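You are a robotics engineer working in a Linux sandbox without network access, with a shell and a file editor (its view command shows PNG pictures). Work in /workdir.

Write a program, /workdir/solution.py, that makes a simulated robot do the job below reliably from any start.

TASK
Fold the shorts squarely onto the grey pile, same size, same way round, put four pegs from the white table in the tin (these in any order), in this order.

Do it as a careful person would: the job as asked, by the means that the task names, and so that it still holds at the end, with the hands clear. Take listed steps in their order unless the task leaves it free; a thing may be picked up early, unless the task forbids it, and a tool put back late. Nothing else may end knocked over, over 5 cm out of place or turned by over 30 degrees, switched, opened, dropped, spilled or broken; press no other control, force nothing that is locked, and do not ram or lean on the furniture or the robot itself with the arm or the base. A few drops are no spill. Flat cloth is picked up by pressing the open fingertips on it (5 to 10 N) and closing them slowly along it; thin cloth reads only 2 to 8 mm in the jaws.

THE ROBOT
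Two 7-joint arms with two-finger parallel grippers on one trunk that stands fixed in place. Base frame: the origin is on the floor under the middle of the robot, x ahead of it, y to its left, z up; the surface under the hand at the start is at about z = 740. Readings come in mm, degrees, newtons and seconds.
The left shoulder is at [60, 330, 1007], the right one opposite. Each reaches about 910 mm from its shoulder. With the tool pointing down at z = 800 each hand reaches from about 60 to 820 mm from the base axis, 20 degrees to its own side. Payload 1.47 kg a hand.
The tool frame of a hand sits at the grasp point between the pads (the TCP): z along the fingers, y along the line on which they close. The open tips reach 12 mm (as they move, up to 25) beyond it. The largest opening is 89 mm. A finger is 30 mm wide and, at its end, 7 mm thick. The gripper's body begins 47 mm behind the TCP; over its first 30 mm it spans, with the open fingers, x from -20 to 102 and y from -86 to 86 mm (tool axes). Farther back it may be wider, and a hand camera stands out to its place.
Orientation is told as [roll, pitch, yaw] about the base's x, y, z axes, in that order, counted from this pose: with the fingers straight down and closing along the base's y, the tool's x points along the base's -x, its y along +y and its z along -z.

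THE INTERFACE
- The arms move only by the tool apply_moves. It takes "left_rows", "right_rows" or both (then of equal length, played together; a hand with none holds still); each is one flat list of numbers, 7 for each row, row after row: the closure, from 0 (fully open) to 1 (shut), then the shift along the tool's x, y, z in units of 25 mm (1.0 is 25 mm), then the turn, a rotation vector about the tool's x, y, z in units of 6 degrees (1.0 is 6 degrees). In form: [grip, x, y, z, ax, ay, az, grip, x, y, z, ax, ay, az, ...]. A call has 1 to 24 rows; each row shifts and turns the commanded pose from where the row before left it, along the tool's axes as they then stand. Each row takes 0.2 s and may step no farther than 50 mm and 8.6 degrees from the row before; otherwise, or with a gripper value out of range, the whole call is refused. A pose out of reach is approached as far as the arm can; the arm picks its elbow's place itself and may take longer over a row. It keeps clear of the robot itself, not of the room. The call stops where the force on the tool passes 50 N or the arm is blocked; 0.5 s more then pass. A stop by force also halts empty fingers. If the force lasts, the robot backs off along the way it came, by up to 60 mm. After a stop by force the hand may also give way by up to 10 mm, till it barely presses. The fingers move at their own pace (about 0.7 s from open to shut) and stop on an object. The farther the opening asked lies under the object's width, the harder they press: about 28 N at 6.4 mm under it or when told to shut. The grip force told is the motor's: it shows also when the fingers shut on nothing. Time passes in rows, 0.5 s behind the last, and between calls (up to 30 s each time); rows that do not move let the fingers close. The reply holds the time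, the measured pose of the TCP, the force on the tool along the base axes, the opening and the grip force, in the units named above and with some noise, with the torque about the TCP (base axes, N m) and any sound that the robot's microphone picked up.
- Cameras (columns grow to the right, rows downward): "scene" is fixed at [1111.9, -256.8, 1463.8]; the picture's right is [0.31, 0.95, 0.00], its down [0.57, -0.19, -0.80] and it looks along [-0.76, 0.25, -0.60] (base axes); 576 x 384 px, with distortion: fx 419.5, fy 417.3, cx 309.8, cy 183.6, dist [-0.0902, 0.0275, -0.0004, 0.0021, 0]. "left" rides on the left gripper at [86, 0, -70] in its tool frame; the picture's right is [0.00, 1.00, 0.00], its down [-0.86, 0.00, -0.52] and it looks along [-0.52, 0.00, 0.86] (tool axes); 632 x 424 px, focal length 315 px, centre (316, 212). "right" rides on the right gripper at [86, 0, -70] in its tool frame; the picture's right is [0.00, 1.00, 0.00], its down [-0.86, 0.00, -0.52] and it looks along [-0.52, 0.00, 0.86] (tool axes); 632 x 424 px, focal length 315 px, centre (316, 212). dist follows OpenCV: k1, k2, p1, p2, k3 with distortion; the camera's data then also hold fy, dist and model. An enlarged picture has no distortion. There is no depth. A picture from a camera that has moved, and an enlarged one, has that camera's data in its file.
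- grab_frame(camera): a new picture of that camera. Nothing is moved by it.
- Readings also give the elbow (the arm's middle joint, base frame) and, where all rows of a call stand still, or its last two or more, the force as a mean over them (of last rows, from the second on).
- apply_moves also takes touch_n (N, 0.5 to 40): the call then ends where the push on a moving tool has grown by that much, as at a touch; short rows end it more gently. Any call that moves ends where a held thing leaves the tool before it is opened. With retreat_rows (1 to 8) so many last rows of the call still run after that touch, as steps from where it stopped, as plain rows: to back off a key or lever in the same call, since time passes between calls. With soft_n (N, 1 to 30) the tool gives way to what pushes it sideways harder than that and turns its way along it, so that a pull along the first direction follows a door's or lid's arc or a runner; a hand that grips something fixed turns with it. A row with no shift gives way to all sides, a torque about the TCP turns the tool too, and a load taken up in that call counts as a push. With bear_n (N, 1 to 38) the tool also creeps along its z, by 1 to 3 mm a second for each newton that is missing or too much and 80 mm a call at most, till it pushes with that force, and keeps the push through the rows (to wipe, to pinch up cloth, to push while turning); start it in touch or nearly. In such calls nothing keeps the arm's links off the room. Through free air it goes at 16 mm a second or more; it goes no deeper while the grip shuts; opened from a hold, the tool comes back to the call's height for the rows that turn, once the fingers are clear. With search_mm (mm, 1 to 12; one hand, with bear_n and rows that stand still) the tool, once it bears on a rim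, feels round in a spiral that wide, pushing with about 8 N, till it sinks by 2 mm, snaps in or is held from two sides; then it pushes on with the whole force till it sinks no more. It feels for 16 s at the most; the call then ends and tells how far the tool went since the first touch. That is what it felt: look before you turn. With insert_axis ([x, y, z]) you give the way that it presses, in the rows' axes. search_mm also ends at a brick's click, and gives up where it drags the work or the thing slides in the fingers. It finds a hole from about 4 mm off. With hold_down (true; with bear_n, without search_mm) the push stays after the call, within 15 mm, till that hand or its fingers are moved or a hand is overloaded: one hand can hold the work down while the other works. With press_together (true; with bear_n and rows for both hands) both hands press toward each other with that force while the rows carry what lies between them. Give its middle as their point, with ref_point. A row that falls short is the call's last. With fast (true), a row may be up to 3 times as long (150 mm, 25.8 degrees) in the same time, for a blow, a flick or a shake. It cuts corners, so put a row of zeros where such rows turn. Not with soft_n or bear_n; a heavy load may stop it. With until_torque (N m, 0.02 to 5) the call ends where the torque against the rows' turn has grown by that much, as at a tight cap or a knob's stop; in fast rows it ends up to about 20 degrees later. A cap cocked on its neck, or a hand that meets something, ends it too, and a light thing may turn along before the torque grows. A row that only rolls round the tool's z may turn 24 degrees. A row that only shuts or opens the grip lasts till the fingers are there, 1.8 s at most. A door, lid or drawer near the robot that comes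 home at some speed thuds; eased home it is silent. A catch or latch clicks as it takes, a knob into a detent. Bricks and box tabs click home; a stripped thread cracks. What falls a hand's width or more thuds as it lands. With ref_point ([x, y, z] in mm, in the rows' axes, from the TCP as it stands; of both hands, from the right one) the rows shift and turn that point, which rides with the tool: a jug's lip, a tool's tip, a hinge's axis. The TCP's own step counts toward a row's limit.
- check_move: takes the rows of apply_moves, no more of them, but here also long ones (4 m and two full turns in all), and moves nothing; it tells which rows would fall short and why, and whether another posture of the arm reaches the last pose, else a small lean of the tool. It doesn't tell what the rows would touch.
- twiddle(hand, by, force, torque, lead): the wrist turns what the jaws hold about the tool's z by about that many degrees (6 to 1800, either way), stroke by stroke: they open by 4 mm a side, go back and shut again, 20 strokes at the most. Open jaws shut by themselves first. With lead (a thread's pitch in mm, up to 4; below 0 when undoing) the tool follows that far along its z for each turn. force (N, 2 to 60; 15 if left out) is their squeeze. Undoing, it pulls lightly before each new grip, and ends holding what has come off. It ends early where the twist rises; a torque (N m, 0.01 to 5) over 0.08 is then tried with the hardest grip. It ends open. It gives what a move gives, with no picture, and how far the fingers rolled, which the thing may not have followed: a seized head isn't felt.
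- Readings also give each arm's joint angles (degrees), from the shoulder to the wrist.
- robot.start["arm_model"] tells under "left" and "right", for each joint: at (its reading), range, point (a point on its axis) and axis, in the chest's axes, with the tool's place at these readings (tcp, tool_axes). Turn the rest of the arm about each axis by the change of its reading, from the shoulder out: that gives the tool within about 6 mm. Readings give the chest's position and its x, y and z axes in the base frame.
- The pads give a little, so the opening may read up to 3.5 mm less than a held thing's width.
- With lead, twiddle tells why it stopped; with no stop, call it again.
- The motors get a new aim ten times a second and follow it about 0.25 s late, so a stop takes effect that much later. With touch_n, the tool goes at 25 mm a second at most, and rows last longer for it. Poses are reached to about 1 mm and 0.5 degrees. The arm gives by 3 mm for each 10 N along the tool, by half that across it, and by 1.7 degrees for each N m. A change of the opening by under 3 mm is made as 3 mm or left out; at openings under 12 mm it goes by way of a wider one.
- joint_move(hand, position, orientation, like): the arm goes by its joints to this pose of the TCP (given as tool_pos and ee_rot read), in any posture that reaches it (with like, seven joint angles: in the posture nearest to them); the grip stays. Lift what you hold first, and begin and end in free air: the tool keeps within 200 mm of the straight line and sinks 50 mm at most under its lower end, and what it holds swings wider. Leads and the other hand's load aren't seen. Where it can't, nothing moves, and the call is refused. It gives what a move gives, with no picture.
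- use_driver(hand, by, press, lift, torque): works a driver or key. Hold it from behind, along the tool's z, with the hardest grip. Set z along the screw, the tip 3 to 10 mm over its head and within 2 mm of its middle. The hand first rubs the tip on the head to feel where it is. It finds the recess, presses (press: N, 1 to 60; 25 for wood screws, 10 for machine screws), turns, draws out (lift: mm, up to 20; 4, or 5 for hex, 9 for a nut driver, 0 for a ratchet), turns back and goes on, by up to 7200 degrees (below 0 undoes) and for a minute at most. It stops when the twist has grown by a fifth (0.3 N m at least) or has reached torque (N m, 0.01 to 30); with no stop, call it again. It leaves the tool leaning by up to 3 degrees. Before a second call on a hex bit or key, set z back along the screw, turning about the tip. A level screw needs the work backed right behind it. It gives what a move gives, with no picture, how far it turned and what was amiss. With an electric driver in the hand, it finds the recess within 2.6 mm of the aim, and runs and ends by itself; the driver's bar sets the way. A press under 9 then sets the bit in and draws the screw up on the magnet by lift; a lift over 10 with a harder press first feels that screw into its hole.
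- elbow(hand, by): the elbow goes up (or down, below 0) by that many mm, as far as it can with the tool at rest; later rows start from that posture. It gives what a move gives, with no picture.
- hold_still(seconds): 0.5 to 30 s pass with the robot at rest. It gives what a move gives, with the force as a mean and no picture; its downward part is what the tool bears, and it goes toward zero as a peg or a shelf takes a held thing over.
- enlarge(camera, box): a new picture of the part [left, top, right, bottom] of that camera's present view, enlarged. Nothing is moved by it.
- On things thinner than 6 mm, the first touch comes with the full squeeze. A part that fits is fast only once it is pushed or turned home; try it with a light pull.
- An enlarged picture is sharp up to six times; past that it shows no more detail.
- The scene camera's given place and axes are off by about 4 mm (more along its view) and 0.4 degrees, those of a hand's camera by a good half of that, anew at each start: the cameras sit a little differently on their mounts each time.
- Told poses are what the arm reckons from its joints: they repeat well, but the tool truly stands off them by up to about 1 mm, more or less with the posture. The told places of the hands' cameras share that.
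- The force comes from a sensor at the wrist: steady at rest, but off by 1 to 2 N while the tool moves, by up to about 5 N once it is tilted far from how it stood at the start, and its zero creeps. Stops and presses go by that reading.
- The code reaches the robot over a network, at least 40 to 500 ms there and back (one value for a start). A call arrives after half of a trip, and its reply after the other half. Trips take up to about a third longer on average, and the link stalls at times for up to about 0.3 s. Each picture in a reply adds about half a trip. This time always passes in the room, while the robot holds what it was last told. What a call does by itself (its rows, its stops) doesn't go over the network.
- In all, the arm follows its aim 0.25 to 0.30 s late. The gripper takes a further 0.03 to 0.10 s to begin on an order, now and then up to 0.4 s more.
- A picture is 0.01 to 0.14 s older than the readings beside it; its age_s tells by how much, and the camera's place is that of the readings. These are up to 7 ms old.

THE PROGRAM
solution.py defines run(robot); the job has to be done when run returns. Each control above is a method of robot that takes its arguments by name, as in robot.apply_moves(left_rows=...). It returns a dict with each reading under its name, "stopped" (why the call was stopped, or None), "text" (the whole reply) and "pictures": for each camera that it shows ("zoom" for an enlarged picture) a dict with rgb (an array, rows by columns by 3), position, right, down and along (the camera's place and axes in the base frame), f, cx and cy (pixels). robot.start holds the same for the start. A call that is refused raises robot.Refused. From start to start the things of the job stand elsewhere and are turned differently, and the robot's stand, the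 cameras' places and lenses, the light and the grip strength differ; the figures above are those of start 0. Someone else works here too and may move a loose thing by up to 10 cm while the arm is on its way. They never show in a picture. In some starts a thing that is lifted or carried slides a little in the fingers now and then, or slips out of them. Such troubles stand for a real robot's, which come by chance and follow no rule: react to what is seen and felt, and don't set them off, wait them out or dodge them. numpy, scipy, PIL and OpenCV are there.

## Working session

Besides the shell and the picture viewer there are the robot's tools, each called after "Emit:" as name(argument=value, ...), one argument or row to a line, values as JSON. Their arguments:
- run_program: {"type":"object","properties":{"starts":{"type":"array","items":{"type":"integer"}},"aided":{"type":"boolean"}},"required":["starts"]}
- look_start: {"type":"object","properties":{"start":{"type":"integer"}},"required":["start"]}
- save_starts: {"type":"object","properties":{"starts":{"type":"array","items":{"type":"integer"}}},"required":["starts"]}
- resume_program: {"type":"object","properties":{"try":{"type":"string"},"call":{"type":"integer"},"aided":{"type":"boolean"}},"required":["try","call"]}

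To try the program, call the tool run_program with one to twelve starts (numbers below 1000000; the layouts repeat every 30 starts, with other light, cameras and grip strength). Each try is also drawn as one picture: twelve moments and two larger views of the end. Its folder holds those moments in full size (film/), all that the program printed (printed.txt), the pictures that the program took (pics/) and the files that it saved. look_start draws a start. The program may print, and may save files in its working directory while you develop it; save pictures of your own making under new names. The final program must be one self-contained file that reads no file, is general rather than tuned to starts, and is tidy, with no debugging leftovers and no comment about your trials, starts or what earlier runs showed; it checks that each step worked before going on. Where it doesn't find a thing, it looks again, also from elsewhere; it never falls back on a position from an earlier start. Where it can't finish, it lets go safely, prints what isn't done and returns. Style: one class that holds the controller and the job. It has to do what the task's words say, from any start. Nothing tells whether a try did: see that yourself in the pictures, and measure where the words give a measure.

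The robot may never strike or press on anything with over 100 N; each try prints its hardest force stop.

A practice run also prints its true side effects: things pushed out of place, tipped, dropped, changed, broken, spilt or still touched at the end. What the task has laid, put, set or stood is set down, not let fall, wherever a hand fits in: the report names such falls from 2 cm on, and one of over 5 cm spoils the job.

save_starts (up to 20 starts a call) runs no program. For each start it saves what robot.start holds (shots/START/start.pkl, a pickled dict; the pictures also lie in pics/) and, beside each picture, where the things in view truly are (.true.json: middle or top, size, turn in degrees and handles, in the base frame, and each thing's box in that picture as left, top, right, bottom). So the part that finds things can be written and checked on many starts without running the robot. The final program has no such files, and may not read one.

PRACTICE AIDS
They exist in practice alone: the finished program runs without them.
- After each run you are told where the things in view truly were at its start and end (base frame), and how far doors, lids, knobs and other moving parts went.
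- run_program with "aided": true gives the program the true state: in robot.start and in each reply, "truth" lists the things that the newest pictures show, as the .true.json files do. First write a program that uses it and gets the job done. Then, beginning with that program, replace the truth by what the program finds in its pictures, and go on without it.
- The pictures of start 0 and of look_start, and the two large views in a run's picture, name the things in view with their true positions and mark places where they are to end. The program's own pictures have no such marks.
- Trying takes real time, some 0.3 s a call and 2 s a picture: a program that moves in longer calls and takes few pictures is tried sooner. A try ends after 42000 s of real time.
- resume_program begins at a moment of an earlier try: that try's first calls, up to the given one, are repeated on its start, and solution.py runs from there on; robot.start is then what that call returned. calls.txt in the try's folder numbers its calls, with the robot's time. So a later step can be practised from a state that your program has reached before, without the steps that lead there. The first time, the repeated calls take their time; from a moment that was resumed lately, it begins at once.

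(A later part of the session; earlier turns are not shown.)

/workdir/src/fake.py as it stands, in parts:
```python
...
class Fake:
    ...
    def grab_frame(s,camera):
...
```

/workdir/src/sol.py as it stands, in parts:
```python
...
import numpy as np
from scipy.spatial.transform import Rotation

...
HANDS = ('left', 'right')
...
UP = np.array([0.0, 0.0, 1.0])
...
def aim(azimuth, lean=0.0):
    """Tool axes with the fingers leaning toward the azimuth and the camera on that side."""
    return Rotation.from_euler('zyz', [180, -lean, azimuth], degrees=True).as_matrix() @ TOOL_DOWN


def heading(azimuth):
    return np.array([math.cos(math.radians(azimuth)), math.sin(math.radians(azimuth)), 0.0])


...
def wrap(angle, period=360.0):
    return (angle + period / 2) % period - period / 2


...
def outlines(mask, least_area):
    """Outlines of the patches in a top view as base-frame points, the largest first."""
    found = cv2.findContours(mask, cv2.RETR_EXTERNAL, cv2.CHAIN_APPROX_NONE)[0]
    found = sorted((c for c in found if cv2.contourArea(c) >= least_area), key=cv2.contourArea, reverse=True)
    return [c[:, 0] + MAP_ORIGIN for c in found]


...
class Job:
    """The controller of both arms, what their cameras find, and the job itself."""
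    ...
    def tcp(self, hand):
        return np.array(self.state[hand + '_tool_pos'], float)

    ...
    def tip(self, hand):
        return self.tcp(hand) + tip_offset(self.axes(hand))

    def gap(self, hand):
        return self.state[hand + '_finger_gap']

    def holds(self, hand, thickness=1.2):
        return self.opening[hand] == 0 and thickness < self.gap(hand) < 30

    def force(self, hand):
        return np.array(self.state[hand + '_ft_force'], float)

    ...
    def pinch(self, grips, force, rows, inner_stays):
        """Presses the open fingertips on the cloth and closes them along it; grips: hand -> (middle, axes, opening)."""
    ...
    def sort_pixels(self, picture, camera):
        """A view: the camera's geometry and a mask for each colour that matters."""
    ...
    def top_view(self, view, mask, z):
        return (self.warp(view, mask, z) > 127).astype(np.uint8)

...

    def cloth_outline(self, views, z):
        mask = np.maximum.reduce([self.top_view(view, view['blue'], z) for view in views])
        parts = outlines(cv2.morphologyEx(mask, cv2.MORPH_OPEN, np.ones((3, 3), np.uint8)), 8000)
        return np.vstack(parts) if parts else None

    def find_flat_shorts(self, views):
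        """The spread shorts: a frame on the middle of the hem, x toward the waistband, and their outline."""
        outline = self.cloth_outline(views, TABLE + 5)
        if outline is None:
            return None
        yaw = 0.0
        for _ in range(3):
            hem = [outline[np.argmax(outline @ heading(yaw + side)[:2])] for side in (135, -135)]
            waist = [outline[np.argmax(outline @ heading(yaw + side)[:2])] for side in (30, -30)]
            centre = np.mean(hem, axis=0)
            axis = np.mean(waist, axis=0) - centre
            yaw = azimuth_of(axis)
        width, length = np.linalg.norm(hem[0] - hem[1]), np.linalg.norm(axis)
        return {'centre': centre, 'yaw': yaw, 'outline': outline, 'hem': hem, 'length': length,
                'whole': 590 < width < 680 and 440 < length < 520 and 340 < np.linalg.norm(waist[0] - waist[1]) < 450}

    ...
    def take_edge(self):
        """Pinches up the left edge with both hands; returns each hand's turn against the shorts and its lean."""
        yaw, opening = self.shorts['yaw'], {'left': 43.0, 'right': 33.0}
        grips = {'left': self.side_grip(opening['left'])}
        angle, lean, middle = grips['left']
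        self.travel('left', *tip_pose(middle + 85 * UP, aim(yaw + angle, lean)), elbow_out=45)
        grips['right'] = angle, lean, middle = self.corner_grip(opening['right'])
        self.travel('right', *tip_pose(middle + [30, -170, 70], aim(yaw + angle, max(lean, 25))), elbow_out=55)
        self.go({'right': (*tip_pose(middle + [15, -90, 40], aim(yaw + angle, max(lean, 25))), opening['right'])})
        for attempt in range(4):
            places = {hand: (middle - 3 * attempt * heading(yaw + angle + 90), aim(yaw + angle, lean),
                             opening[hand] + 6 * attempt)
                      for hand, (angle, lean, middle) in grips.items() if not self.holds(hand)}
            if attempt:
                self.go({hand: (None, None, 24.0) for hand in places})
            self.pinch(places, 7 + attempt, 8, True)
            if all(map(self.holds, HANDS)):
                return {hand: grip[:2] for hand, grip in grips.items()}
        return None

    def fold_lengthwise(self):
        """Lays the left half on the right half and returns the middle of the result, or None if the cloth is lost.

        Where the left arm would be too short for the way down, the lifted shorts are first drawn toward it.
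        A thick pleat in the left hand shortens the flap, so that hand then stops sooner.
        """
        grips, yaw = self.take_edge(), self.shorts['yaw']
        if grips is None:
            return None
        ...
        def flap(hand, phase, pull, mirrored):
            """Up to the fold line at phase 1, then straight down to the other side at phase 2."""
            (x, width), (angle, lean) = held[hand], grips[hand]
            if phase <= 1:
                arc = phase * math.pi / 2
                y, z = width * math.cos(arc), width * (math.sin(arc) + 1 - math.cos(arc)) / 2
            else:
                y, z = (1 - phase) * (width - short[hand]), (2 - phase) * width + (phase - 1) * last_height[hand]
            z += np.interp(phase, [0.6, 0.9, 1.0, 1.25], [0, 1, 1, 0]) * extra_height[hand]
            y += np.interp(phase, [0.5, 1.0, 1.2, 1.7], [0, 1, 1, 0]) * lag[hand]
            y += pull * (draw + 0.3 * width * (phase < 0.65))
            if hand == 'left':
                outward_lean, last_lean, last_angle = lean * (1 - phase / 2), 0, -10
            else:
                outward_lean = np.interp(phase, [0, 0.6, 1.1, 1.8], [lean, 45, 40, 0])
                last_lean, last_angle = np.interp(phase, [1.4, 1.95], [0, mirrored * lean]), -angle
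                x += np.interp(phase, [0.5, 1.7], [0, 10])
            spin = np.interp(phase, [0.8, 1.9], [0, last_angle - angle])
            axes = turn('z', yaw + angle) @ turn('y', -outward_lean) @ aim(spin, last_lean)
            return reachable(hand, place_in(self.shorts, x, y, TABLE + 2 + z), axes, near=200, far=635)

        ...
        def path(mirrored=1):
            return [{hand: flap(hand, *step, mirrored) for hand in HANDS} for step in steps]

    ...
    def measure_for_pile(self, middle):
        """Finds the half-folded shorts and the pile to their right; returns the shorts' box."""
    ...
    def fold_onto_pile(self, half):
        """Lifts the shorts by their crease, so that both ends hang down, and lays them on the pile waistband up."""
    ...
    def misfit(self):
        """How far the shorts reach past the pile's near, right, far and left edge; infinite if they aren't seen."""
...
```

```bash
cd /workdir && cp src/sol.py solution.py && cut -c1-330 runs/056_start589193/log.txt | grep -v '  T [pft]'
```

```text
start None {}
[1]  pic left
      T shorts [[288, 302, 742], [277, -345, 744], [752, -219, 745], [746, 175, 749]] [750.0, -20.0, 742.0] 756.0
[2]  pic right
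      T shorts [[288, 302, 742], [277, -345, 744], [752, -219, 745], [746, 175, 749]] [750.0, -20.0, 742.0] 756.0
   = find_flat_shorts {'centre': [281.0, -20.0], 'yaw': -0.2, 'hem': [[287.0, 302.0], [275.0, -342.0]], 'length': 467.0, 'whole': np.True_}
   = side_grip [-20, 0, [659.8, 194.2, 743.0]]
[3] fold_lengthwise>take_edge JM t=50.8  | l [660,194,828] f=[0,0,0] gap=24.1 q=[-13,39,34,88,-24,60,6]
   = corner_grip [45, 40, [297.6, 291.4, 743.0]]
[4] fold_lengthwise>take_edge JM t=54.0  | r [327,121,813] f=[-1,0,1] gap=13.9 q=[99,17,-28,145,33,-19,-6]
[5] fold_lengthwise>take_edge t=55.5  | r [313,202,783] f=[0,-1,1] gap=33.1 q=[103,32,-29,129,38,-14,-1]
[6] fold_lengthwise>take_edge>pinch t=56.6  | l [661,193,778] f=[0,0,0] gap=42.9 q=[-11,44,32,89,-26,55,8] | r [298,291,778] f=[0,0,0] gap=33.1 q=[113,48,-40,110,44,0,3]
[7] fold_lengthwise>take_edge>pinch t=57.7  | l [659,194,747] f=[0,-1,0] gap=42.9 q=[-11,46,30,90,-27,51,9] | r [297,292,748] f=[0,-1,1] gap=33.1 q=[109,51,-34,108,45,-4,2]
[8] fold_lengthwise>take_edge>pinch t=59.2  | l [660,193,740] f=[-1,0,7] gap=43.5 q=[-11,47,30,90,-28,50,8] | r [300,294,743] f=[0,0,1] gap=33.1 q=[108,52,-34,107,45,-4,2]
[9] fold_lengthwise>take_edge>pinch t=61.8  | l [655,179,742] f=[0,1,6] gap=4.9 q=[-9,46,30,90,-28,50,11] | r [313,289,741] f=[-2,0,6] gap=2.3 q=[104,50,-30,108,44,-7,0]
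[10] fold_lengthwise t=65.2  | l [650,-22,938] f=[0,0,-1] gap=2.3 q=[17,51,31,47,-24,84,21] | r [310,2,1062] f=[0,-1,0] gap=2.0 q=[168,70,-135,145,65,62,-21]
[11] fold_lengthwise t=70.1  | l [644,-202,758] f=[0,0,0] gap=2.3 q=[31,71,25,45,-30,48,42] | r [313,-318,760] f=[0,0,0] gap=2.0 q=[144,76,-75,164,56,52,55]
[12] fold_lengthwise t=72.4  | l [645,-234,817] f=[1,0,0] gap=24.4 q=[34,68,25,43,-29,48,44] | r [291,-341,820] f=[0,0,0] gap=24.1 q=[151,80,-91,167,42,63,53]
[13]  pic scene
      T shorts [[308, -321, 758], [277, -345, 744], [752, -219, 745], [739, -197, 766]] [750.0, -20.0, 745.0] 768.0
```

```bash
cd /workdir && cat > solution.py <<'E'
def run(robot):
    print(robot.start['text'][:1500])
    for c in ('left','right','scene'): l=robot.grab_frame(camera=c)
    print([ (t['own_corners'],t['neck']) for t in l['truth'] if t['name']=='blue shorts'])
E
```

```text
(no output)
```

Emit:
resume_program(
  try="055_start589193",
  call=32,
  aided=true,
)

```text
start 589193: the program ran to its end; ended at 67 s after 3 calls; force stops 0; side effects: shorts is still touched; picture: runs/057_start589193/film.png
truly, at the start (base frame, mm): blue shorts middle [513.0, -30.0, 742.0], its own corners (two of the hem, then the upper outer ends) [[275.0, 288.0, 744.0], [276.0, -348.0, 744.0], [755.0, -229.0, 745.0], [754.0, 166.0, 750.0]], the middle of its top edge [755.0, -30.0, 742.0], 100% lying open; peg middle [313.0, -373.0, 748.0], turned -11.0 degrees; peg tin top [510.0, 327.0, 744.0], turned -90.0 degrees; peg middle [670.0, 290.0, 748.0], turned -60.0 degrees; peg middle [256.0, 232.0, 748.0], turned 89.0 degrees; peg middle [330.0, -449.0, 748.0], turned -158.0 degrees; tin middle [510.0, 327.0, 763.0], turned -90.0 degrees; folded grey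 shorts middle [537.0, -493.0, 765.0], turned -88.0 degrees; folded grey shorts middle [542.0, -486.0, 749.0], turned -90.0 degrees
truly, at the end (base frame, mm): blue shorts middle [527.0, -58.0, 755.0], its own corners (two of the hem, then the upper outer ends) [[336.0, 85.0, 749.0], [277.0, -345.0, 744.0], [753.0, -219.0, 745.0], [736.0, 104.0, 855.0]], the middle of its top edge [750.0, -20.0, 742.0], 72% lying open; peg middle [313.0, -373.0, 748.0], turned -11.0 degrees; peg tin top [508.0, 359.0, 744.0], turned -90.0 degrees; peg middle [670.0, 290.0, 748.0], turned -60.0 degrees; peg middle [256.0, 232.0, 748.0], turned 89.0 degrees; peg middle [330.0, -449.0, 748.0], turned -158.0 degrees; tin middle [508.0, 359.0, 762.0], turned -90.0 degrees; kitchen scale tare button middle [1005.0, 66.0, 919.0], slid to -0.0 (shut 0.0, open 2.0); kitchen scale middle [1060.0, -20.0, 909.0], turned -180.0 degrees
truly, parts that move: kitchen scale tare button slides from 0 (shut) to 2 (open) mm: -0 at the start, -0 to -0 on the way, -0 at the end
time: 66.4
left_tool_pos: [655.6, 91.5, 889.1]
left_ee_rot: [0.2, 0.3, 159.9]
left_ft_force: [0.3, -0.2, -0.4]
left_wrist_torque: [-0.01, 0.06, -0.01]
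left_finger_gap: 2.3
left_grip_force: 28.1
left_joint angles: [0.6, 41.6, 31.3, 76.1, -21.7, 67.9, 13.3]
left_elbow: [287.9, 301.1, 1196.3]
right_tool_pos: [302.6, 136.5, 968.3]
right_ee_rot: [0.2, 44.2, -135.3]
right_ft_force: [-0.7, -0.8, 0.6]
right_wrist_torque: [0.02, 0.01, 0.04]
right_finger_gap: 0.0
right_grip_force: 0.0
right_joint angles: [159.5, 62.7, -98.8, 135.7, 87.9, 36.3, -33.7]
right_elbow: [-162.2, -192.0, 1147.8]
right hand out of reach, approached as far as the arm can: row 5 (row 5: the arm would meet the robot's body; short by 21.0 mm and 0.0 degrees)
left joints allow a turn about the tool's z of: [200.0, -180.0]
right joints allow a turn about the tool's z of: [0.0, -140.0]
chest position: [0.1, -0.2, 1007.1]
chest axes: [[1.0, 0.0001, 0.0001], [-0.0001, 1.0, 0.0001], [-0.0001, -0.0001, 1.0]]
[([[336.0, 85.0, 749.0], [277.0, -345.0, 744.0], [753.0, -219.0, 745.0], [736.0, 103.0, 855.0]], [750.0, -20.0, 742.0])]
```

```bash
cd /workdir && cp src/sol.py solution.py && python - <<'E'
import glob,cv2,numpy as np
fs=sorted(glob.glob('runs/057_start589193/pics/*.png'))[-3:]
print(fs)
ims=[cv2.resize(cv2.imread(f),(632,424)) for f in fs]+[cv2.resize(cv2.imread(f),(632,424)) for f in sorted(glob.glob('runs/055_start589193/film/*.png'))[6:9]]
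cv2.imwrite('tmp/b.png',np.vstack([np.hstack(ims[:3]),np.hstack(ims[3:])]))
E
```

```text
['runs/057_start589193/pics/047_left.png', 'runs/057_start589193/pics/048_right.png', 'runs/057_start589193/pics/049_scene.png']
```

View /workdir/tmp/b.png

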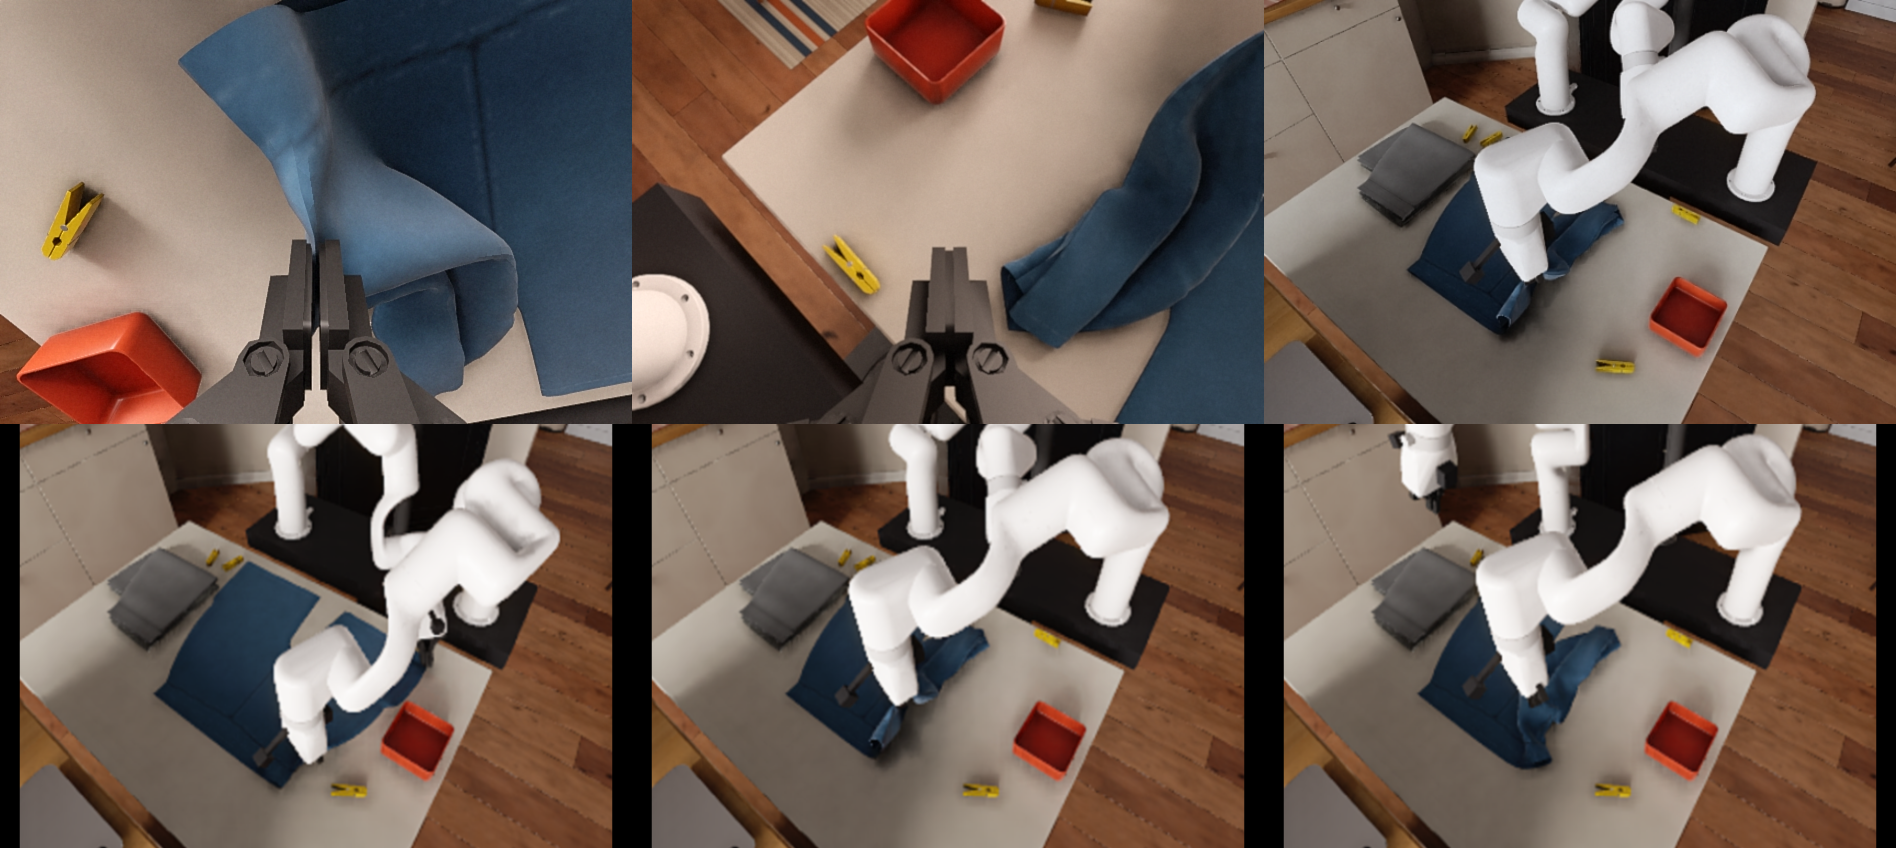

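```bash
cd /workdir && cat > solution.py <<'E'
def run(robot):
    print(robot.start['stopped']); print(robot.start['text'][:1200])
    for c in ('right','scene'): l=robot.grab_frame(camera=c)
    print([ (t['own_corners'],t['neck']) for t in l['truth'] if t['name']=='blue shorts'])
E
```

```text
(no output)
```

Emit:
resume_program(
  try="055_start589193",
  call=31,
  aided=true,
)

```text
start 589193: the program ran to its end; ended at 65 s after 2 calls; force stops 0; side effects: shorts is still touched; picture: runs/058_start589193/film.png
truly, at the start (base frame, mm): blue shorts middle [513.0, -30.0, 742.0], its own corners (two of the hem, then the upper outer ends) [[275.0, 288.0, 744.0], [276.0, -348.0, 744.0], [755.0, -229.0, 745.0], [754.0, 166.0, 750.0]], the middle of its top edge [755.0, -30.0, 742.0], 100% lying open; peg middle [313.0, -373.0, 748.0], turned -11.0 degrees; peg tin top [510.0, 327.0, 744.0], turned -90.0 degrees; peg middle [670.0, 290.0, 748.0], turned -60.0 degrees; peg middle [256.0, 232.0, 748.0], turned 89.0 degrees; peg middle [330.0, -449.0, 748.0], turned -158.0 degrees; tin middle [510.0, 327.0, 763.0], turned -90.0 degrees; folded grey shorts middle [537.0, -493.0, 765.0], turned -88.0 degrees; folded grey shorts middle [542.0, -486.0, 749.0], turned -90.0 degrees
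truly, at the end (base frame, mm): blue shorts middle [525.0, -72.0, 770.0], its own corners (two of the hem, then the upper outer ends) [[336.0, 85.0, 750.0], [277.0, -345.0, 744.0], [753.0, -219.0, 745.0], [733.0, 3.0, 925.0]], the middle of its top edge [751.0, -20.0, 742.0], 65% lying open; peg tin top [508.0, 359.0, 744.0], turned -90.0 degrees; peg middle [670.0, 290.0, 748.0], turned -60.0 degrees; peg middle [256.0, 232.0, 748.0], turned 89.0 degrees; kitchen scale tare button middle [1005.0, 66.0, 919.0], slid to -0.0 (shut 0.0, open 2.0); kitchen scale middle [1060.0, -20.0, 909.0], turned -180.0 degrees; tin middle [508.0, 359.0, 762.0], turned -90.0 degrees
truly, parts that move: kitchen scale tare button slides from 0 (shut) to 2 (open) mm: -0 at the start, -0 to -0 on the way, -0 at the end
stopped in row 13 (right hand): the held thing left the tool; the commanded pose is now the measured one
time: 64.6
left_tool_pos: [653.7, -11.0, 955.6]
left_ee_rot: [0.2, 1.2, 161.1]
left_ft_force: [-0.1, 0.2, -1.2]
left_wrist_torque: [-0.02, 0.04, -0.02]
left_finger_gap: 2.3
left_grip_force: 28.1
left_joint angles: [16.6, 51.5, 30.5, 47.2, -23.7, 84.7, 19.6]
left_elbow: [298.9, 231.1, 1154.3]
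right_tool_pos: [305.3, 10.5, 1079.4]
right_ee_rot: [-11.5, 39.9, -152.5]
right_ft_force: [-0.5, -0.9, 0.6]
right_wrist_torque: [0.04, 0.0, 0.04]
right_finger_gap: 0.0
right_grip_force: 0.0
right_joint angles: [169.7, 67.9, -132.2, 144.7, 66.2, 58.0, -22.6]
right_elbow: [-187.2, -246.0, 1149.8]
left joints allow a turn about the tool's z of: [200.0, -160.0]
right joints allow a turn about the tool's z of: [200.0, -150.0]
chest position: [0.2, -0.2, 1007.1]
chest axes: [[1.0, -0.0001, 0.0], [0.0001, 1.0, 0.0], [0.0, 0.0, 1.0]]
stopped in row 13 (right hand): the held thing left the tool; the commanded pose is now the measured one
[([[336.0, 85.0, 750.0], [277.0, -345.0, 744.0], [753.0, -219.0, 745.0], [734.0, -3.0, 925.0]], [751.0, -20.0, 742.0])]
```

Emit:
resume_program(
  try="055_start589193",
  call=30,
  aided=true,
)

```text
start 589193: the program ran to its end; ended at 62 s after 2 calls; force stops 0; side effects: shorts is still touched; picture: runs/059_start589193/film.png
truly, at the start (base frame, mm): blue shorts middle [513.0, -30.0, 742.0], its own corners (two of the hem, then the upper outer ends) [[275.0, 288.0, 744.0], [276.0, -348.0, 744.0], [755.0, -229.0, 745.0], [754.0, 166.0, 750.0]], the middle of its top edge [755.0, -30.0, 742.0], 100% lying open; peg middle [313.0, -373.0, 748.0], turned -11.0 degrees; peg tin top [510.0, 327.0, 744.0], turned -90.0 degrees; peg middle [670.0, 290.0, 748.0], turned -60.0 degrees; peg middle [256.0, 232.0, 748.0], turned 89.0 degrees; peg middle [330.0, -449.0, 748.0], turned -158.0 degrees; tin middle [510.0, 327.0, 763.0], turned -90.0 degrees; folded grey shorts middle [537.0, -493.0, 765.0], turned -88.0 degrees; folded grey shorts middle [542.0, -486.0, 749.0], turned -90.0 degrees
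truly, at the end (base frame, mm): blue shorts middle [512.0, -21.0, 742.0], its own corners (two of the hem, then the upper outer ends) [[307.0, 298.0, 741.0], [277.0, -345.0, 744.0], [753.0, -219.0, 745.0], [744.0, 175.0, 751.0]], the middle of its top edge [751.0, -20.0, 742.0], 100% lying open; peg middle [313.0, -373.0, 748.0], turned -11.0 degrees; peg tin top [508.0, 359.0, 744.0], turned -90.0 degrees; peg middle [670.0, 290.0, 748.0], turned -60.0 degrees; peg middle [256.0, 232.0, 748.0], turned 89.0 degrees; peg middle [330.0, -449.0, 748.0], turned -158.0 degrees; tin middle [508.0, 359.0, 762.0], turned -90.0 degrees; kitchen scale tare button middle [1005.0, 66.0, 919.0], slid to -0.0 (shut 0.0, open 2.0)
truly, parts that move: kitchen scale tare button slides from 0 (shut) to 2 (open) mm: -0 at the start, -0 to -0 on the way, -0 at the end
None
time: 61.3
left_tool_pos: [656.2, 177.0, 767.3]
left_ee_rot: [-0.1, 0.3, 159.7]
left_ft_force: [0.7, 2.1, 6.6]
left_wrist_torque: [0.01, 0.04, -0.01]
left_finger_gap: 5.5
left_grip_force: 3.3
left_joint angles: [-8.6, 46.3, 29.1, 90.0, -27.1, 50.6, 10.1]
left_elbow: [304.9, 341.1, 1176.3]
right_tool_pos: [308.2, 284.7, 768.0]
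right_ee_rot: [-0.6, 40.4, -135.7]
right_ft_force: [-1.1, -0.1, 5.1]
right_wrist_torque: [0.0, 0.01, 0.01]
right_finger_gap: 2.0
right_grip_force: 8.6
right_joint angles: [103.9, 50.4, -30.2, 107.6, 44.3, -6.3, 0.2]
right_elbow: [23.8, -76.0, 1158.8]
left joints allow a turn about the tool's z of: [200.0, -210.0]
right joints allow a turn about the tool's z of: [200.0, -280.0]
chest position: [-0.0, -0.2, 1007.1]
chest axes: [[1.0, 0.0, 0.0002], [0.0, 1.0, 0.0], [-0.0002, 0.0, 1.0]]
[([[307.0, 298.0, 741.0], [277.0, -345.0, 744.0], [753.0, -219.0, 745.0], [744.0, 175.0, 751.0]], [751.0, -20.0, 742.0])]
```

```bash
cd /workdir; cp src/sol.py solution.py && python - <<'E'
import glob,cv2,numpy as np
fs=sorted(glob.glob('runs/059_start589193/pics/*.png'))[-2:]+sorted(glob.glob('runs/058_start589193/pics/*.png'))[-2:]
ims=[cv2.resize(cv2.imread(f),(632,424)) for f in fs]
cv2.imwrite('tmp/b.png',np.vstack([np.hstack(ims[:2]),np.hstack(ims[2:])]))
E
grep -l "left the tool" runs/*/log.txt | wc -l; grep -H "left the tool" runs/*/log.txt | grep -E "fold_|take_" | cut -c1-210 | head -20
```

```text
48
runs/010_start20/log.txt:[15] fold_lengthwise>free_from_tin t=30.7 stopped in row 3 (right hand): the held thing left the tool; the commanded pose is now the | r [304,368,870] f=[0,0,-1] gap=0.0 q=[28,51,50,92,
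runs/010_start24/log.txt:[27] fold_onto_pile>take_crease>pinch t=58.4 stopped in row 3 (right hand): the held thing left the tool; the commanded pose is now the | l [432,116,742] f=[-1,0,5] gap=53.7 q=[23,14,7,
runs/010_start5/log.txt:[20] fold_lengthwise>free_from_tin t=47.0 stopped in row 2 (left hand): the held thing left the tool; the commanded pose is now the  | r [271,329,854] f=[1,0,-2] gap=2.4 q=[12,65,74,101,
runs/012_start5/log.txt:[45] fold_onto_pile>take_crease>pinch t=100.5 stopped in row 2 (left hand): the held thing left the tool; the commanded pose is now the  | l [432,72,739] f=[-1,0,1] gap=69.9 q=[6,20,27,1
runs/015_start122/log.txt:[34] fold_onto_pile>take_crease>pinch t=79.5 stopped in row 6 (left hand): the held thing left the tool; the commanded pose is now the  | l [454,-19,740] f=[0,0,0] gap=31.7 q=[17,31,25
runs/015_start122/log.txt:[35] fold_onto_pile>take_crease>pinch t=81.4 stopped in row 4 (left hand): the held thing left the tool; the commanded pose is now the  | l [454,-19,741] f=[0,0,0] gap=13.7 q=[17,31,25
runs/015_start122/log.txt:[36] fold_onto_pile>take_crease>pinch t=82.9 stopped in row 3 (left hand): the held thing left the tool; the commanded pose is now the  | l [454,-20,740] f=[0,0,0] gap=7.7 q=[18,31,25,
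runs/015_start122/log.txt:[42] fold_onto_pile>take_crease>pinch t=92.4 stopped in row 1 (left hand): the held thing left the tool; the commanded pose is now the  | l [456,-17,735] f=[0,0,0] gap=69.1 q=[17,32,25
runs/015_start122/log.txt:[43] fold_onto_pile>take_crease>pinch t=96.5 stopped in row 8 (left hand): the held thing left the tool; the commanded pose is now the  | l [455,-19,741] f=[0,0,0] gap=22.8 q=[17,31,25
runs/015_start27/log.txt:[34] fold_onto_pile>take_crease>pinch t=77.9 stopped in row 7 (left hand): the held thing left the tool; the commanded pose is now the  | l [381,88,740] f=[-1,0,2] gap=23.5 q=[23,11,14,
runs/015_start27/log.txt:[40] fold_onto_pile>take_crease>pinch t=89.6 stopped in row 4 (left hand): the held thing left the tool; the commanded pose is now the  | l [382,87,738] f=[0,0,0] gap=46.4 q=[22,12,14,1
runs/015_start27/log.txt:[41] fold_onto_pile>take_crease>pinch t=91.3 stopped in row 3 (left hand): the held thing left the tool; the commanded pose is now the  | l [383,86,739] f=[0,0,0] gap=38.9 q=[22,12,14,1
runs/015_start27/log.txt:[42] fold_onto_pile>take_crease>pinch t=93.0 stopped in row 3 (left hand): the held thing left the tool; the commanded pose is now the  | l [383,86,740] f=[0,0,0] gap=31.3 q=[22,12,14,1
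runs/015_start29/log.txt:[49] fold_onto_pile>take_crease>pinch t=116.3 stopped in row 7 (left hand): the held thing left the tool; the commanded pose is now the  | l [522,-19,740] f=[0,0,0] gap=21.6 q=[21,38,18
runs/015_start29/log.txt:[55] fold_onto_pile>take_crease>pinch t=129.9 stopped in row 5 (left hand): the held thing left the tool; the commanded pose is now the  | l [522,-19,740] f=[0,0,0] gap=37.6 q=[21,38,19
runs/015_start29/log.txt:[56] fold_onto_pile>take_crease>pinch t=132.3 stopped in row 4 (left hand): the held thing left the tool; the commanded pose is now the  | l [523,-20,740] f=[0,0,0] gap=22.0 q=[21,38,19
runs/015_start29/log.txt:[62] fold_onto_pile>take_crease>pinch t=145.9 stopped in row 5 (left hand): the held thing left the tool; the commanded pose is now the  | l [524,-20,740] f=[0,0,0] gap=36.0 q=[21,38,19
runs/018_start62/log.txt:[25] fold_onto_pile>take_crease>pinch t=58.9 stopped in row 4 (left hand): the held thing left the tool; the commanded pose is now the  | l [490,56,742] f=[0,0,2] gap=54.1 q=[10,27,23,1
runs/020_start24/log.txt:[23] fold_onto_pile>take_crease>pinch t=51.2 stopped in row 6 (right hand): the held thing left the tool; the commanded pose is now the | l [443,146,745] f=[-1,0,4] gap=29.2 q=[22,13,4,
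runs/026_start85/log.txt:[14] fold_in_half>free_shorts>draw_tin_off t=31.7 stopped in row 6 (left hand): the held thing left the tool; the commanded pose is now the  | l [581,161,791] f=[1,0,0] gap=0.0 q=[41,46
```

View /workdir/tmp/b.png

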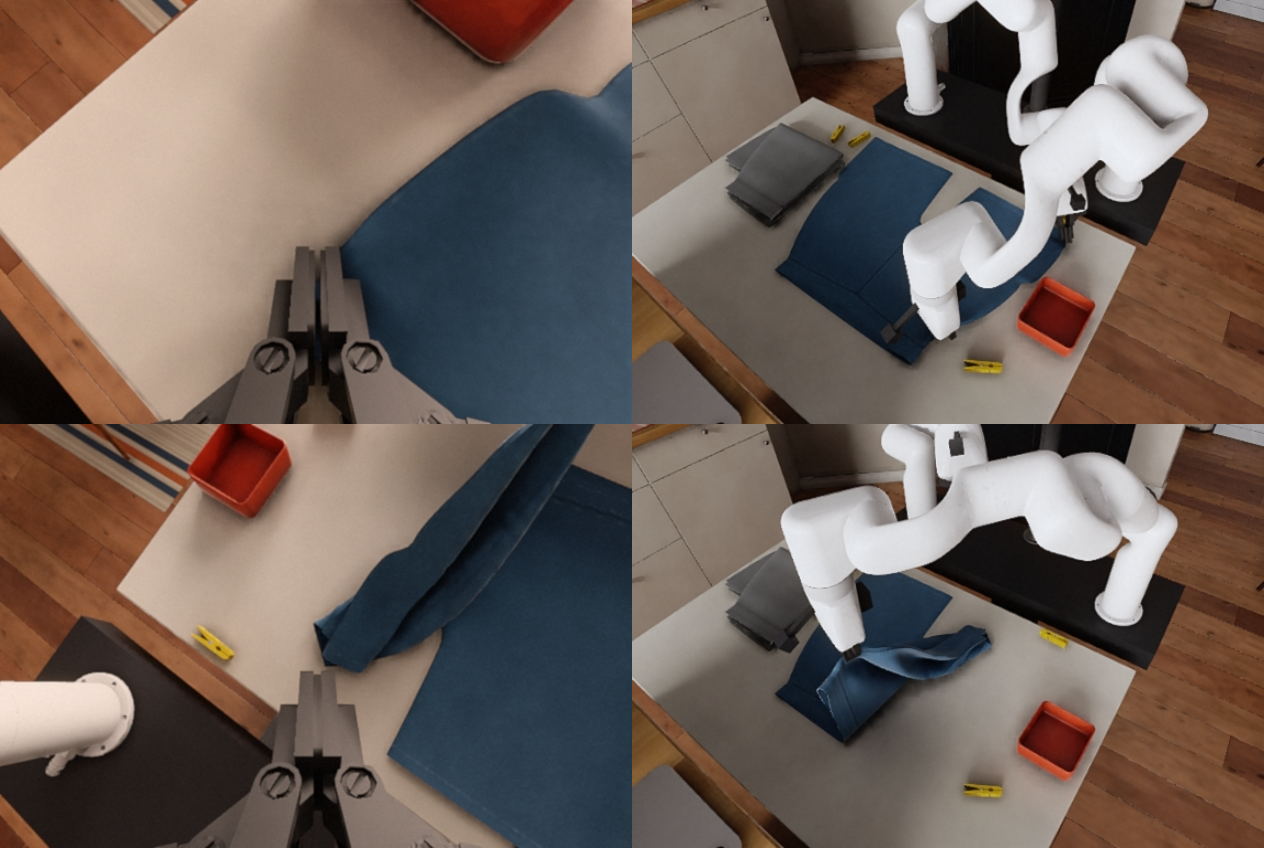

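```bash
cd /workdir && python - <<'E'
import glob,re
for f in sorted(glob.glob('runs/*/log.txt')):
    if int(f[5:8])<19: continue
    L=open(f).read().splitlines()
    P=[i for i,l in enumerate(L) if 'take_edge>pinch' in l]
    if not P: continue
    cg=[l for l in L if 'corner_grip' in l]
    i=P[-1]; g=lambda l:re.findall(r'gap=([\d.]+)',l)
    nxt=[l for l in L[i+1:] if 'gap=' in l][:2]
    print(f[5:-8],len(P)//4,cg[-1].split('[')[1] if cg else '',g(L[i]),[g(l) for l in nxt][0],'LOST' if any('left the tool' in l for l in nxt) else '')
E
```

```text
020_start0 1 55, 40,  ['4.0', '2.4'] ['4.0', '1.9'] 
020_start1 1 75, 38,  ['4.8', '2.1'] ['2.3', '2.1'] 
020_start11 1 75, 48,  ['5.9', '3.2'] ['2.4', '1.9'] 
020_start12 1 85, 40,  ['5.5', '2.0'] ['2.5', '1.5'] 
020_start13 1 45, 40,  ['2.6', '3.5'] ['2.6', '3.2'] 
020_start14 1 85, 38,  ['4.1', '8.4'] ['4.3', '8.4'] 
020_start16 1 75, 40,  ['4.4', '2.9'] ['2.5', '2.9'] 
020_start24 1 95, 42,  ['5.1', '2.4'] ['2.4', '2.0'] 
020_start33 1 85, 38,  ['6.9', '4.3'] ['2.4', '4.1'] 
020_start4 1 85, 38,  ['5.6', '8.8'] ['2.4', '8.8'] 
020_start5 1 85, 38,  ['5.1', '2.7'] ['2.4', '2.4'] 
020_start9 1 65, 40,  ['5.6', '3.6'] ['2.4', '2.0'] 
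023_start25 1 45, 36,  ['2.0', '2.8'] ['2.0', '2.8'] 
025_start115 1 45, 36,  ['5.2', '4.0'] ['2.9', '4.0'] 
025_start25 1 45, 36,  ['4.8', '3.2'] ['2.0', '3.2'] 
025_start55 1 45, 36,  ['3.2', '4.0'] ['3.2', '4.0'] 
025_start85 1 45, 36,  ['3.2', '3.2'] ['2.0', '3.2'] 
026_start115 1 45, 36,  ['1.9', '3.1'] ['1.9', '3.1'] 
026_start145 1 45, 36,  ['1.9', '2.3'] ['1.9', '2.3'] 
026_start25 1 45, 36,  ['4.3', '3.2'] ['2.0', '3.2'] 
026_start55 1 45, 36,  ['2.5', '3.5'] ['2.5', '3.5'] 
026_start85 1 45, 32,  ['4.4', '3.2'] ['3.6', '3.2'] 
037_start119067 1 95, 44,  ['3.2', '3.2'] ['3.2', '2.8'] 
038_start290578 1 85, 38,  ['3.3', '8.9'] ['3.3', '8.2'] 
039_start974534 1 85, 38,  ['7.6', '3.9'] ['2.5', '3.1'] 
040_start625414 1 85, 38,  ['3.2', '8.8'] ['3.2', '8.8'] 
044_start290578 1 85, 38,  ['4.0', '2.0'] ['2.3', '2.0'] 
045_start119067 1 95, 44,  ['3.2', '3.6'] ['3.2', '2.4'] 
046_start748481 1 85, 44,  ['3.2', '4.0'] ['3.2', '1.6'] 
047_start931032 1 85, 38,  ['4.1', '3.0'] ['4.1', '2.2'] 
056_start589193 1 45, 40,  ['4.9', '2.3'] ['2.3', '2.0'] 
```

```bash
cd /workdir && cat > tmp/f3.py <<'E'
# resume build: first fold from the end of the pinch. usage: f3.py RUNDIR left.png right.png "dict(...)" [source]
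import sys,glob,json,cv2,numpy as np
sys.path.insert(0,'/workdir/src')
from sol import *
class R: start={'left_finger_gap':24,'right_finger_gap':14}
j=Job(R)
def load(f):
    p=json.load(open(f[:-3]+'json')); p['rgb']=cv2.imread(f)[...,::-1].copy(); return p
S=j.find_flat_shorts([j.sort_pixels(load(sys.argv[1]+'/pics/'+f),h) for f,h in zip(sys.argv[2:4],HANDS)])
dev='''
class Dev(Job):
    def take_edge(self): return V['grips']
    def go(self,*keys,**k):
        if V.get('split') and len(keys)==13:
            for a,b in zip([0]+V['split'],V['split']+[13]):
                r=Job.go(self,*keys[a:b],**k); print(b,round(np.linalg.norm(self.tip('left')-self.tip('right')),1),[(self.force(h).tolist(),self.gap(h)) for h in HANDS])
                if not r: break
            return r
        return Job.go(self,*keys,**k)
    def run(self):
        self.opening={h:0.0 for h in HANDS}
        self.shorts={'centre':np.array(%r),'yaw':%r}
        print(round(np.linalg.norm(self.tip('left')-self.tip('right')),1))
        print(self.fold_lengthwise()); self.robot.grab_frame(camera='scene')
V=%s
'''%(S['centre'].tolist(),S['yaw'],sys.argv[4])
open('/workdir/solution.py','w').write(open(sys.argv[5] if len(sys.argv)>5 else 'src/sol.py').read()+dev+'\nVAR={}\n'+open('/workdir/src/wrap.py').read())
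E
python tmp/f3.py runs/055_start589193 029_left.png 030_right.png "dict(grips={'left':(-20,0),'right':(45,40)},split=[2,4,6,8,10,11,12])"
```

```text
(no output)
```

Emit:
resume_program(
  try="055_start589193",
  call=30,
)

```text
start 589193: the program ran to its end; ended at 71 s after 8 calls; force stops 0; side effects: shorts is still touched; picture: runs/060_start589193/film.png
truly, at the start (base frame, mm): blue shorts middle [513.0, -30.0, 742.0], its own corners (two of the hem, then the upper outer ends) [[275.0, 288.0, 744.0], [276.0, -348.0, 744.0], [755.0, -229.0, 745.0], [754.0, 166.0, 750.0]], the middle of its top edge [755.0, -30.0, 742.0], 100% lying open; peg middle [313.0, -373.0, 748.0], turned -11.0 degrees; peg tin top [510.0, 327.0, 744.0], turned -90.0 degrees; peg middle [670.0, 290.0, 748.0], turned -60.0 degrees; peg middle [256.0, 232.0, 748.0], turned 89.0 degrees; peg middle [330.0, -449.0, 748.0], turned -158.0 degrees; tin middle [510.0, 327.0, 763.0], turned -90.0 degrees; folded grey shorts middle [537.0, -493.0, 765.0], turned -88.0 degrees; folded grey shorts middle [542.0, -486.0, 749.0], turned -90.0 degrees
truly, at the end (base frame, mm): blue shorts middle [528.0, -53.0, 753.0], its own corners (two of the hem, then the upper outer ends) [[336.0, 104.0, 760.0], [277.0, -345.0, 744.0], [753.0, -219.0, 745.0], [736.0, 122.0, 838.0]], the middle of its top edge [750.0, -20.0, 742.0], 73% lying open; peg middle [313.0, -373.0, 748.0], turned -11.0 degrees; peg tin top [508.0, 359.0, 744.0], turned -90.0 degrees; peg middle [670.0, 290.0, 748.0], turned -60.0 degrees; peg middle [256.0, 232.0, 748.0], turned 89.0 degrees; peg middle [330.0, -449.0, 748.0], turned -158.0 degrees; tin middle [508.0, 359.0, 762.0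], turned -90.0 degrees; kitchen scale tare button middle [1005.0, 66.0, 919.0], slid to -0.0 (shut 0.0, open 2.0); kitchen scale middle [1060.0, -20.0, 909.0], turned -180.0 degrees
truly, parts that move: kitchen scale tare button slides from 0 (shut) to 2 (open) mm: -0 at the start, -0 to -0 on the way, -0 at the end
361.0
2 361.9 [([0.3, -0.1, -0.2], 2.3), ([-0.4, -0.8, 0.6], 1.2)]
4 362.4 [([0.4, -0.2, -0.9], 2.3), ([-0.6, -0.2, 0.4], 1.2)]
6 358.1 [([0.1, -0.3, -0.4], 2.3), ([-0.6, -0.7, 0.2], 1.2)]
8 359.0 [([-0.1, 0.1, -0.7], 2.3), ([-0.5, -0.9, 0.1], 1.2)]
10 361.1 [([0.3, -0.1, -0.5], 2.3), ([-0.4, -0.6, 0.3], 1.2)]
11 362.5 [([0.2, 0.0, -1.2], 2.3), ([-0.3, -0.6, 0.7], 0.0)]
None
```

```bash
cd /workdir && python - <<'E'
s=open('src/sol_v11.py').read()
old=s[s.index("        for attempt in range(4):\n            places = {hand: (middle - 3"):s.index("    def fold_lengthwise")]
new='''        loose = HANDS
        for attempt in range(4):
            places = {hand: (middle - 3 * attempt * heading(yaw + angle + 90), aim(yaw + angle, lean),
                             opening[hand] + 6 * attempt)
                      for hand, (angle, lean, middle) in grips.items() if hand in loose}
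            if attempt:
                self.go({hand: (None, None, 24.0) for hand in loose})
            self.pinch(places, 7 + attempt, 8, True)
            self.go({**{hand: (self.tcp(hand) + 15 * UP,) for hand in loose}, 'rows': 3})
            loose = [hand for hand in HANDS if not self.holds(hand, 1.7 - 0.2 * attempt)]
            if not loose:
                return {hand: grip[:2] for hand, grip in grips.items()}
        return None

'''
s=s.replace(old,new)
s=s.replace('''        """Pinches up the left edge with both hands; returns each hand's turn against the shorts and its lean."""
''','''        """Pinches up the left edge with both hands; returns each hand's turn against the shorts and its lean.

        The jaws settle only once they are off the table. If they then hold a mere tip, they pinch again deeper.
        """
''')
s=s.replace("def holds(self, hand, thickness=1.2):","def holds(self, hand, thickness=0.8):")
s=s.replace("x += np.interp(phase, [0.5, 1.7], [0, 10])","x += np.interp(phase, [0, 1, 1.7], [0, 7, 10])")
old=s[s.index("    def cloth_outline"):s.index("    def find_flat_shorts")]
new='''    def cloth_outline(self, views, z):
        """The largest blue patch, with what a finger or an arm in the view has cut off from it."""
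        mask = np.maximum.reduce([self.top_view(view, view['blue'], z) for view in views])
        parts = outlines(cv2.morphologyEx(mask, cv2.MORPH_OPEN, np.ones((3, 3), np.uint8)), 8000)
        near = [part for part in parts if cdist(part[::5], parts[0][::5]).min() < 110]
        return np.vstack(near) if near else None

'''
s=s.replace(old,new)
s=s.replace("from scipy.spatial.transform import Rotation","from scipy.spatial.distance import cdist\nfrom scipy.spatial.transform import Rotation")
open('src/sol_v12.py','w').write(s)
E
cat > tmp/f4.py <<'E'
# resume build: from the end of the first pinch, through take_edge's check. usage: f4.py RUNDIR left.png right.png "dict(...)" [source]
import sys,glob,json,cv2,numpy as np
sys.path.insert(0,'/workdir/src')
from sol import *
class R: start={'left_finger_gap':24,'right_finger_gap':14}
j=Job(R)
def load(f):
    p=json.load(open(f[:-3]+'json')); p['rgb']=cv2.imread(f)[...,::-1].copy(); return p
S=j.find_flat_shorts([j.sort_pixels(load(sys.argv[1]+'/pics/'+f),h) for f,h in zip(sys.argv[2:4],HANDS)])
dev='''
class Dev(Job):
    skip=True
    def travel(self,*a,**k): return True if self.skip else Job.travel(self,*a,**k)
    def go(self,*a,**k): return True if self.skip else Job.go(self,*a,**k)
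    def pinch(self,*a):
        if self.skip: self.skip=False; return
        self.robot.grab_frame(camera='right'); Job.pinch(self,*a); self.robot.grab_frame(camera='right')
    def run(self):
        self.opening={h:0.0 for h in HANDS}
        self.shorts={'centre':np.array(%r),'yaw':%r,'hem':np.array(%r),'length':%r,'outline':np.array(%r)}
        half=self.measure_for_pile(self.fold_lengthwise()); print(half['size'])
        self.fold_onto_pile(half); print(self.misfit().round())
V=%s
'''%(S['centre'].tolist(),S['yaw'],np.array(S['hem']).tolist(),float(S['length']),S['outline'].tolist(),sys.argv[4])
open('/workdir/solution.py','w').write(open(sys.argv[5] if len(sys.argv)>5 else 'src/sol.py').read()+dev+'\nVAR={}\n'+open('/workdir/src/wrap.py').read())
E
python tmp/f4.py runs/055_start589193 029_left.png 030_right.png "dict()" src/sol_v12.py
```

```text
(no output)
```

Emit:
resume_program(
  try="055_start589193",
  call=30,
  aided=true,
)

```text
start 589193: the program crashed; ended at 74 s after 4 calls; force stops 0; side effects: shorts is still touched; picture: runs/061_start589193/film.png
truly, at the start (base frame, mm): blue shorts middle [513.0, -30.0, 742.0], its own corners (two of the hem, then the upper outer ends) [[275.0, 288.0, 744.0], [276.0, -348.0, 744.0], [755.0, -229.0, 745.0], [754.0, 166.0, 750.0]], the middle of its top edge [755.0, -30.0, 742.0], 100% lying open; peg middle [313.0, -373.0, 748.0], turned -11.0 degrees; peg tin top [510.0, 327.0, 744.0], turned -90.0 degrees; peg middle [670.0, 290.0, 748.0], turned -60.0 degrees; peg middle [256.0, 232.0, 748.0], turned 89.0 degrees; peg middle [330.0, -449.0, 748.0], turned -158.0 degrees; tin middle [510.0, 327.0, 763.0], turned -90.0 degrees; folded grey shorts middle [537.0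, -493.0, 765.0], turned -88.0 degrees; folded grey shorts middle [542.0, -486.0, 749.0], turned -90.0 degrees
truly, at the end (base frame, mm): blue shorts middle [528.0, -56.0, 753.0], its own corners (two of the hem, then the upper outer ends) [[342.0, 80.0, 764.0], [277.0, -345.0, 744.0], [753.0, -219.0, 745.0], [733.0, 122.0, 838.0]], the middle of its top edge [750.0, -20.0, 742.0], 73% lying open; peg middle [313.0, -373.0, 748.0], turned -11.0 degrees; peg tin top [508.0, 359.0, 744.0], turned -90.0 degrees; peg middle [670.0, 290.0, 748.0], turned -60.0 degrees; peg middle [256.0, 232.0, 748.0], turned 89.0 degrees; peg middle [330.0, -449.0, 748.0], turned -158.0 degrees; tin middle [508.0, 359.0, 762.0], turned -90.0 degrees; folded grey shorts middle [537.0, -493.0, 764.0], turned -88.0 degrees; folded grey shorts middle [542.0, -486.0, 748.0], turned -90.0 degrees; kitchen scale tare button middle [1005.0, 66.0, 919.0], slid to -0.0 (shut 0.0, open 2.0); kitchen scale middle [1060.0, -20.0, 909.0], turned -180.0 degrees
truly, parts that move: kitchen scale tare button slides from 0 (shut) to 2 (open) mm: -0 at the start, -0 to -0 on the way, -0 at the end
Traceback (most recent call last):
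  File "solution.py", line 1022, in run
    cls(p).run()
    ~~~~~~~~~~^^
  File "solution.py", line 969, in run
    half=self.measure_for_pile(self.fold_lengthwise()); print(half['size'])
  File "solution.py", line 1015, in inner
    r=f(self,*a,**k); self.robot.log('   =',n,brief(r)); return r
  File "solution.py", line 632, in measure_for_pile
    self.travel(hand, *self.look_pose(hand, spots[hand], -90, height)[:2], elbow_out=20)
                       ~~~~~~~~~~~~~~^^^^^^^^^^^^^^^^^^^^^^^^^^^^^^^^
  File "solution.py", line 410, in look_pose
    return (*reachable(hand, at_height(point, TABLE + height) - 25 * heading(azimuth), aim(azimuth, 22)), OPEN)
                             ~~~~~~~~~^^^^^^^^^^^^^^^^^^^^^^^
  File "solution.py", line 57, in at_height
    return np.array([point[0], point[1], z], float)
                     ~~~~~^^^
TypeError: 'NoneType' object is not subscriptable
```

```bash
cd /workdir && cp src/sol.py solution.py && cut -c1-250 runs/061_start589193/log.txt | grep -v '  T [pft]' | sed 's/ q=[^ ]*//g' | head -24; python tmp/w.py 061
```

```text
start None {}
   = side_grip [-20, 0, [660.0, 193.2, 743.0]]
   = corner_grip [55, 36, [296.3, 287.9, 743.0]]
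[1] fold_lengthwise>take_edge t=62.6  | l [653,176,752] f=[0,0,0] gap=2.3 | r [313,288,753] f=[0,-1,1] gap=2.0
[2] fold_lengthwise t=66.4 stopped in row 14 (right hand): the held thing left the tool; the commanded pose is now th | l [652,-4,931] f=[0,0,-1] gap=2.3 | r [312,26,1048] f=[-1,-1,0] gap=0.0
[3] fold_lengthwise t=68.6  | l [652,110,847] f=[0,0,0] gap=2.3 | r [312,166,915] f=[0,0,0] gap=0.0 !! right hand : row 6 (row 6: the arm would meet the robot's body; short by 23.0 mm and 0.0 deg
[4] measure_for_pile JM t=73.5  | r [549,-456,1073] f=[0,0,0] gap=0.0Traceback (most recent call last):
  File "/workdir/tmp/w.py", line 12, in <module>
    p,T,_=pickle.load(open(sorted(glob.glob(d+'/misfit_right*.pkl'))[-1],'rb'))
                           ~~~~~~~~~~~~~~~~~~~~~~~~~~~~~~~~~~~~~~~~~^^^^
IndexError: list index out of range
```

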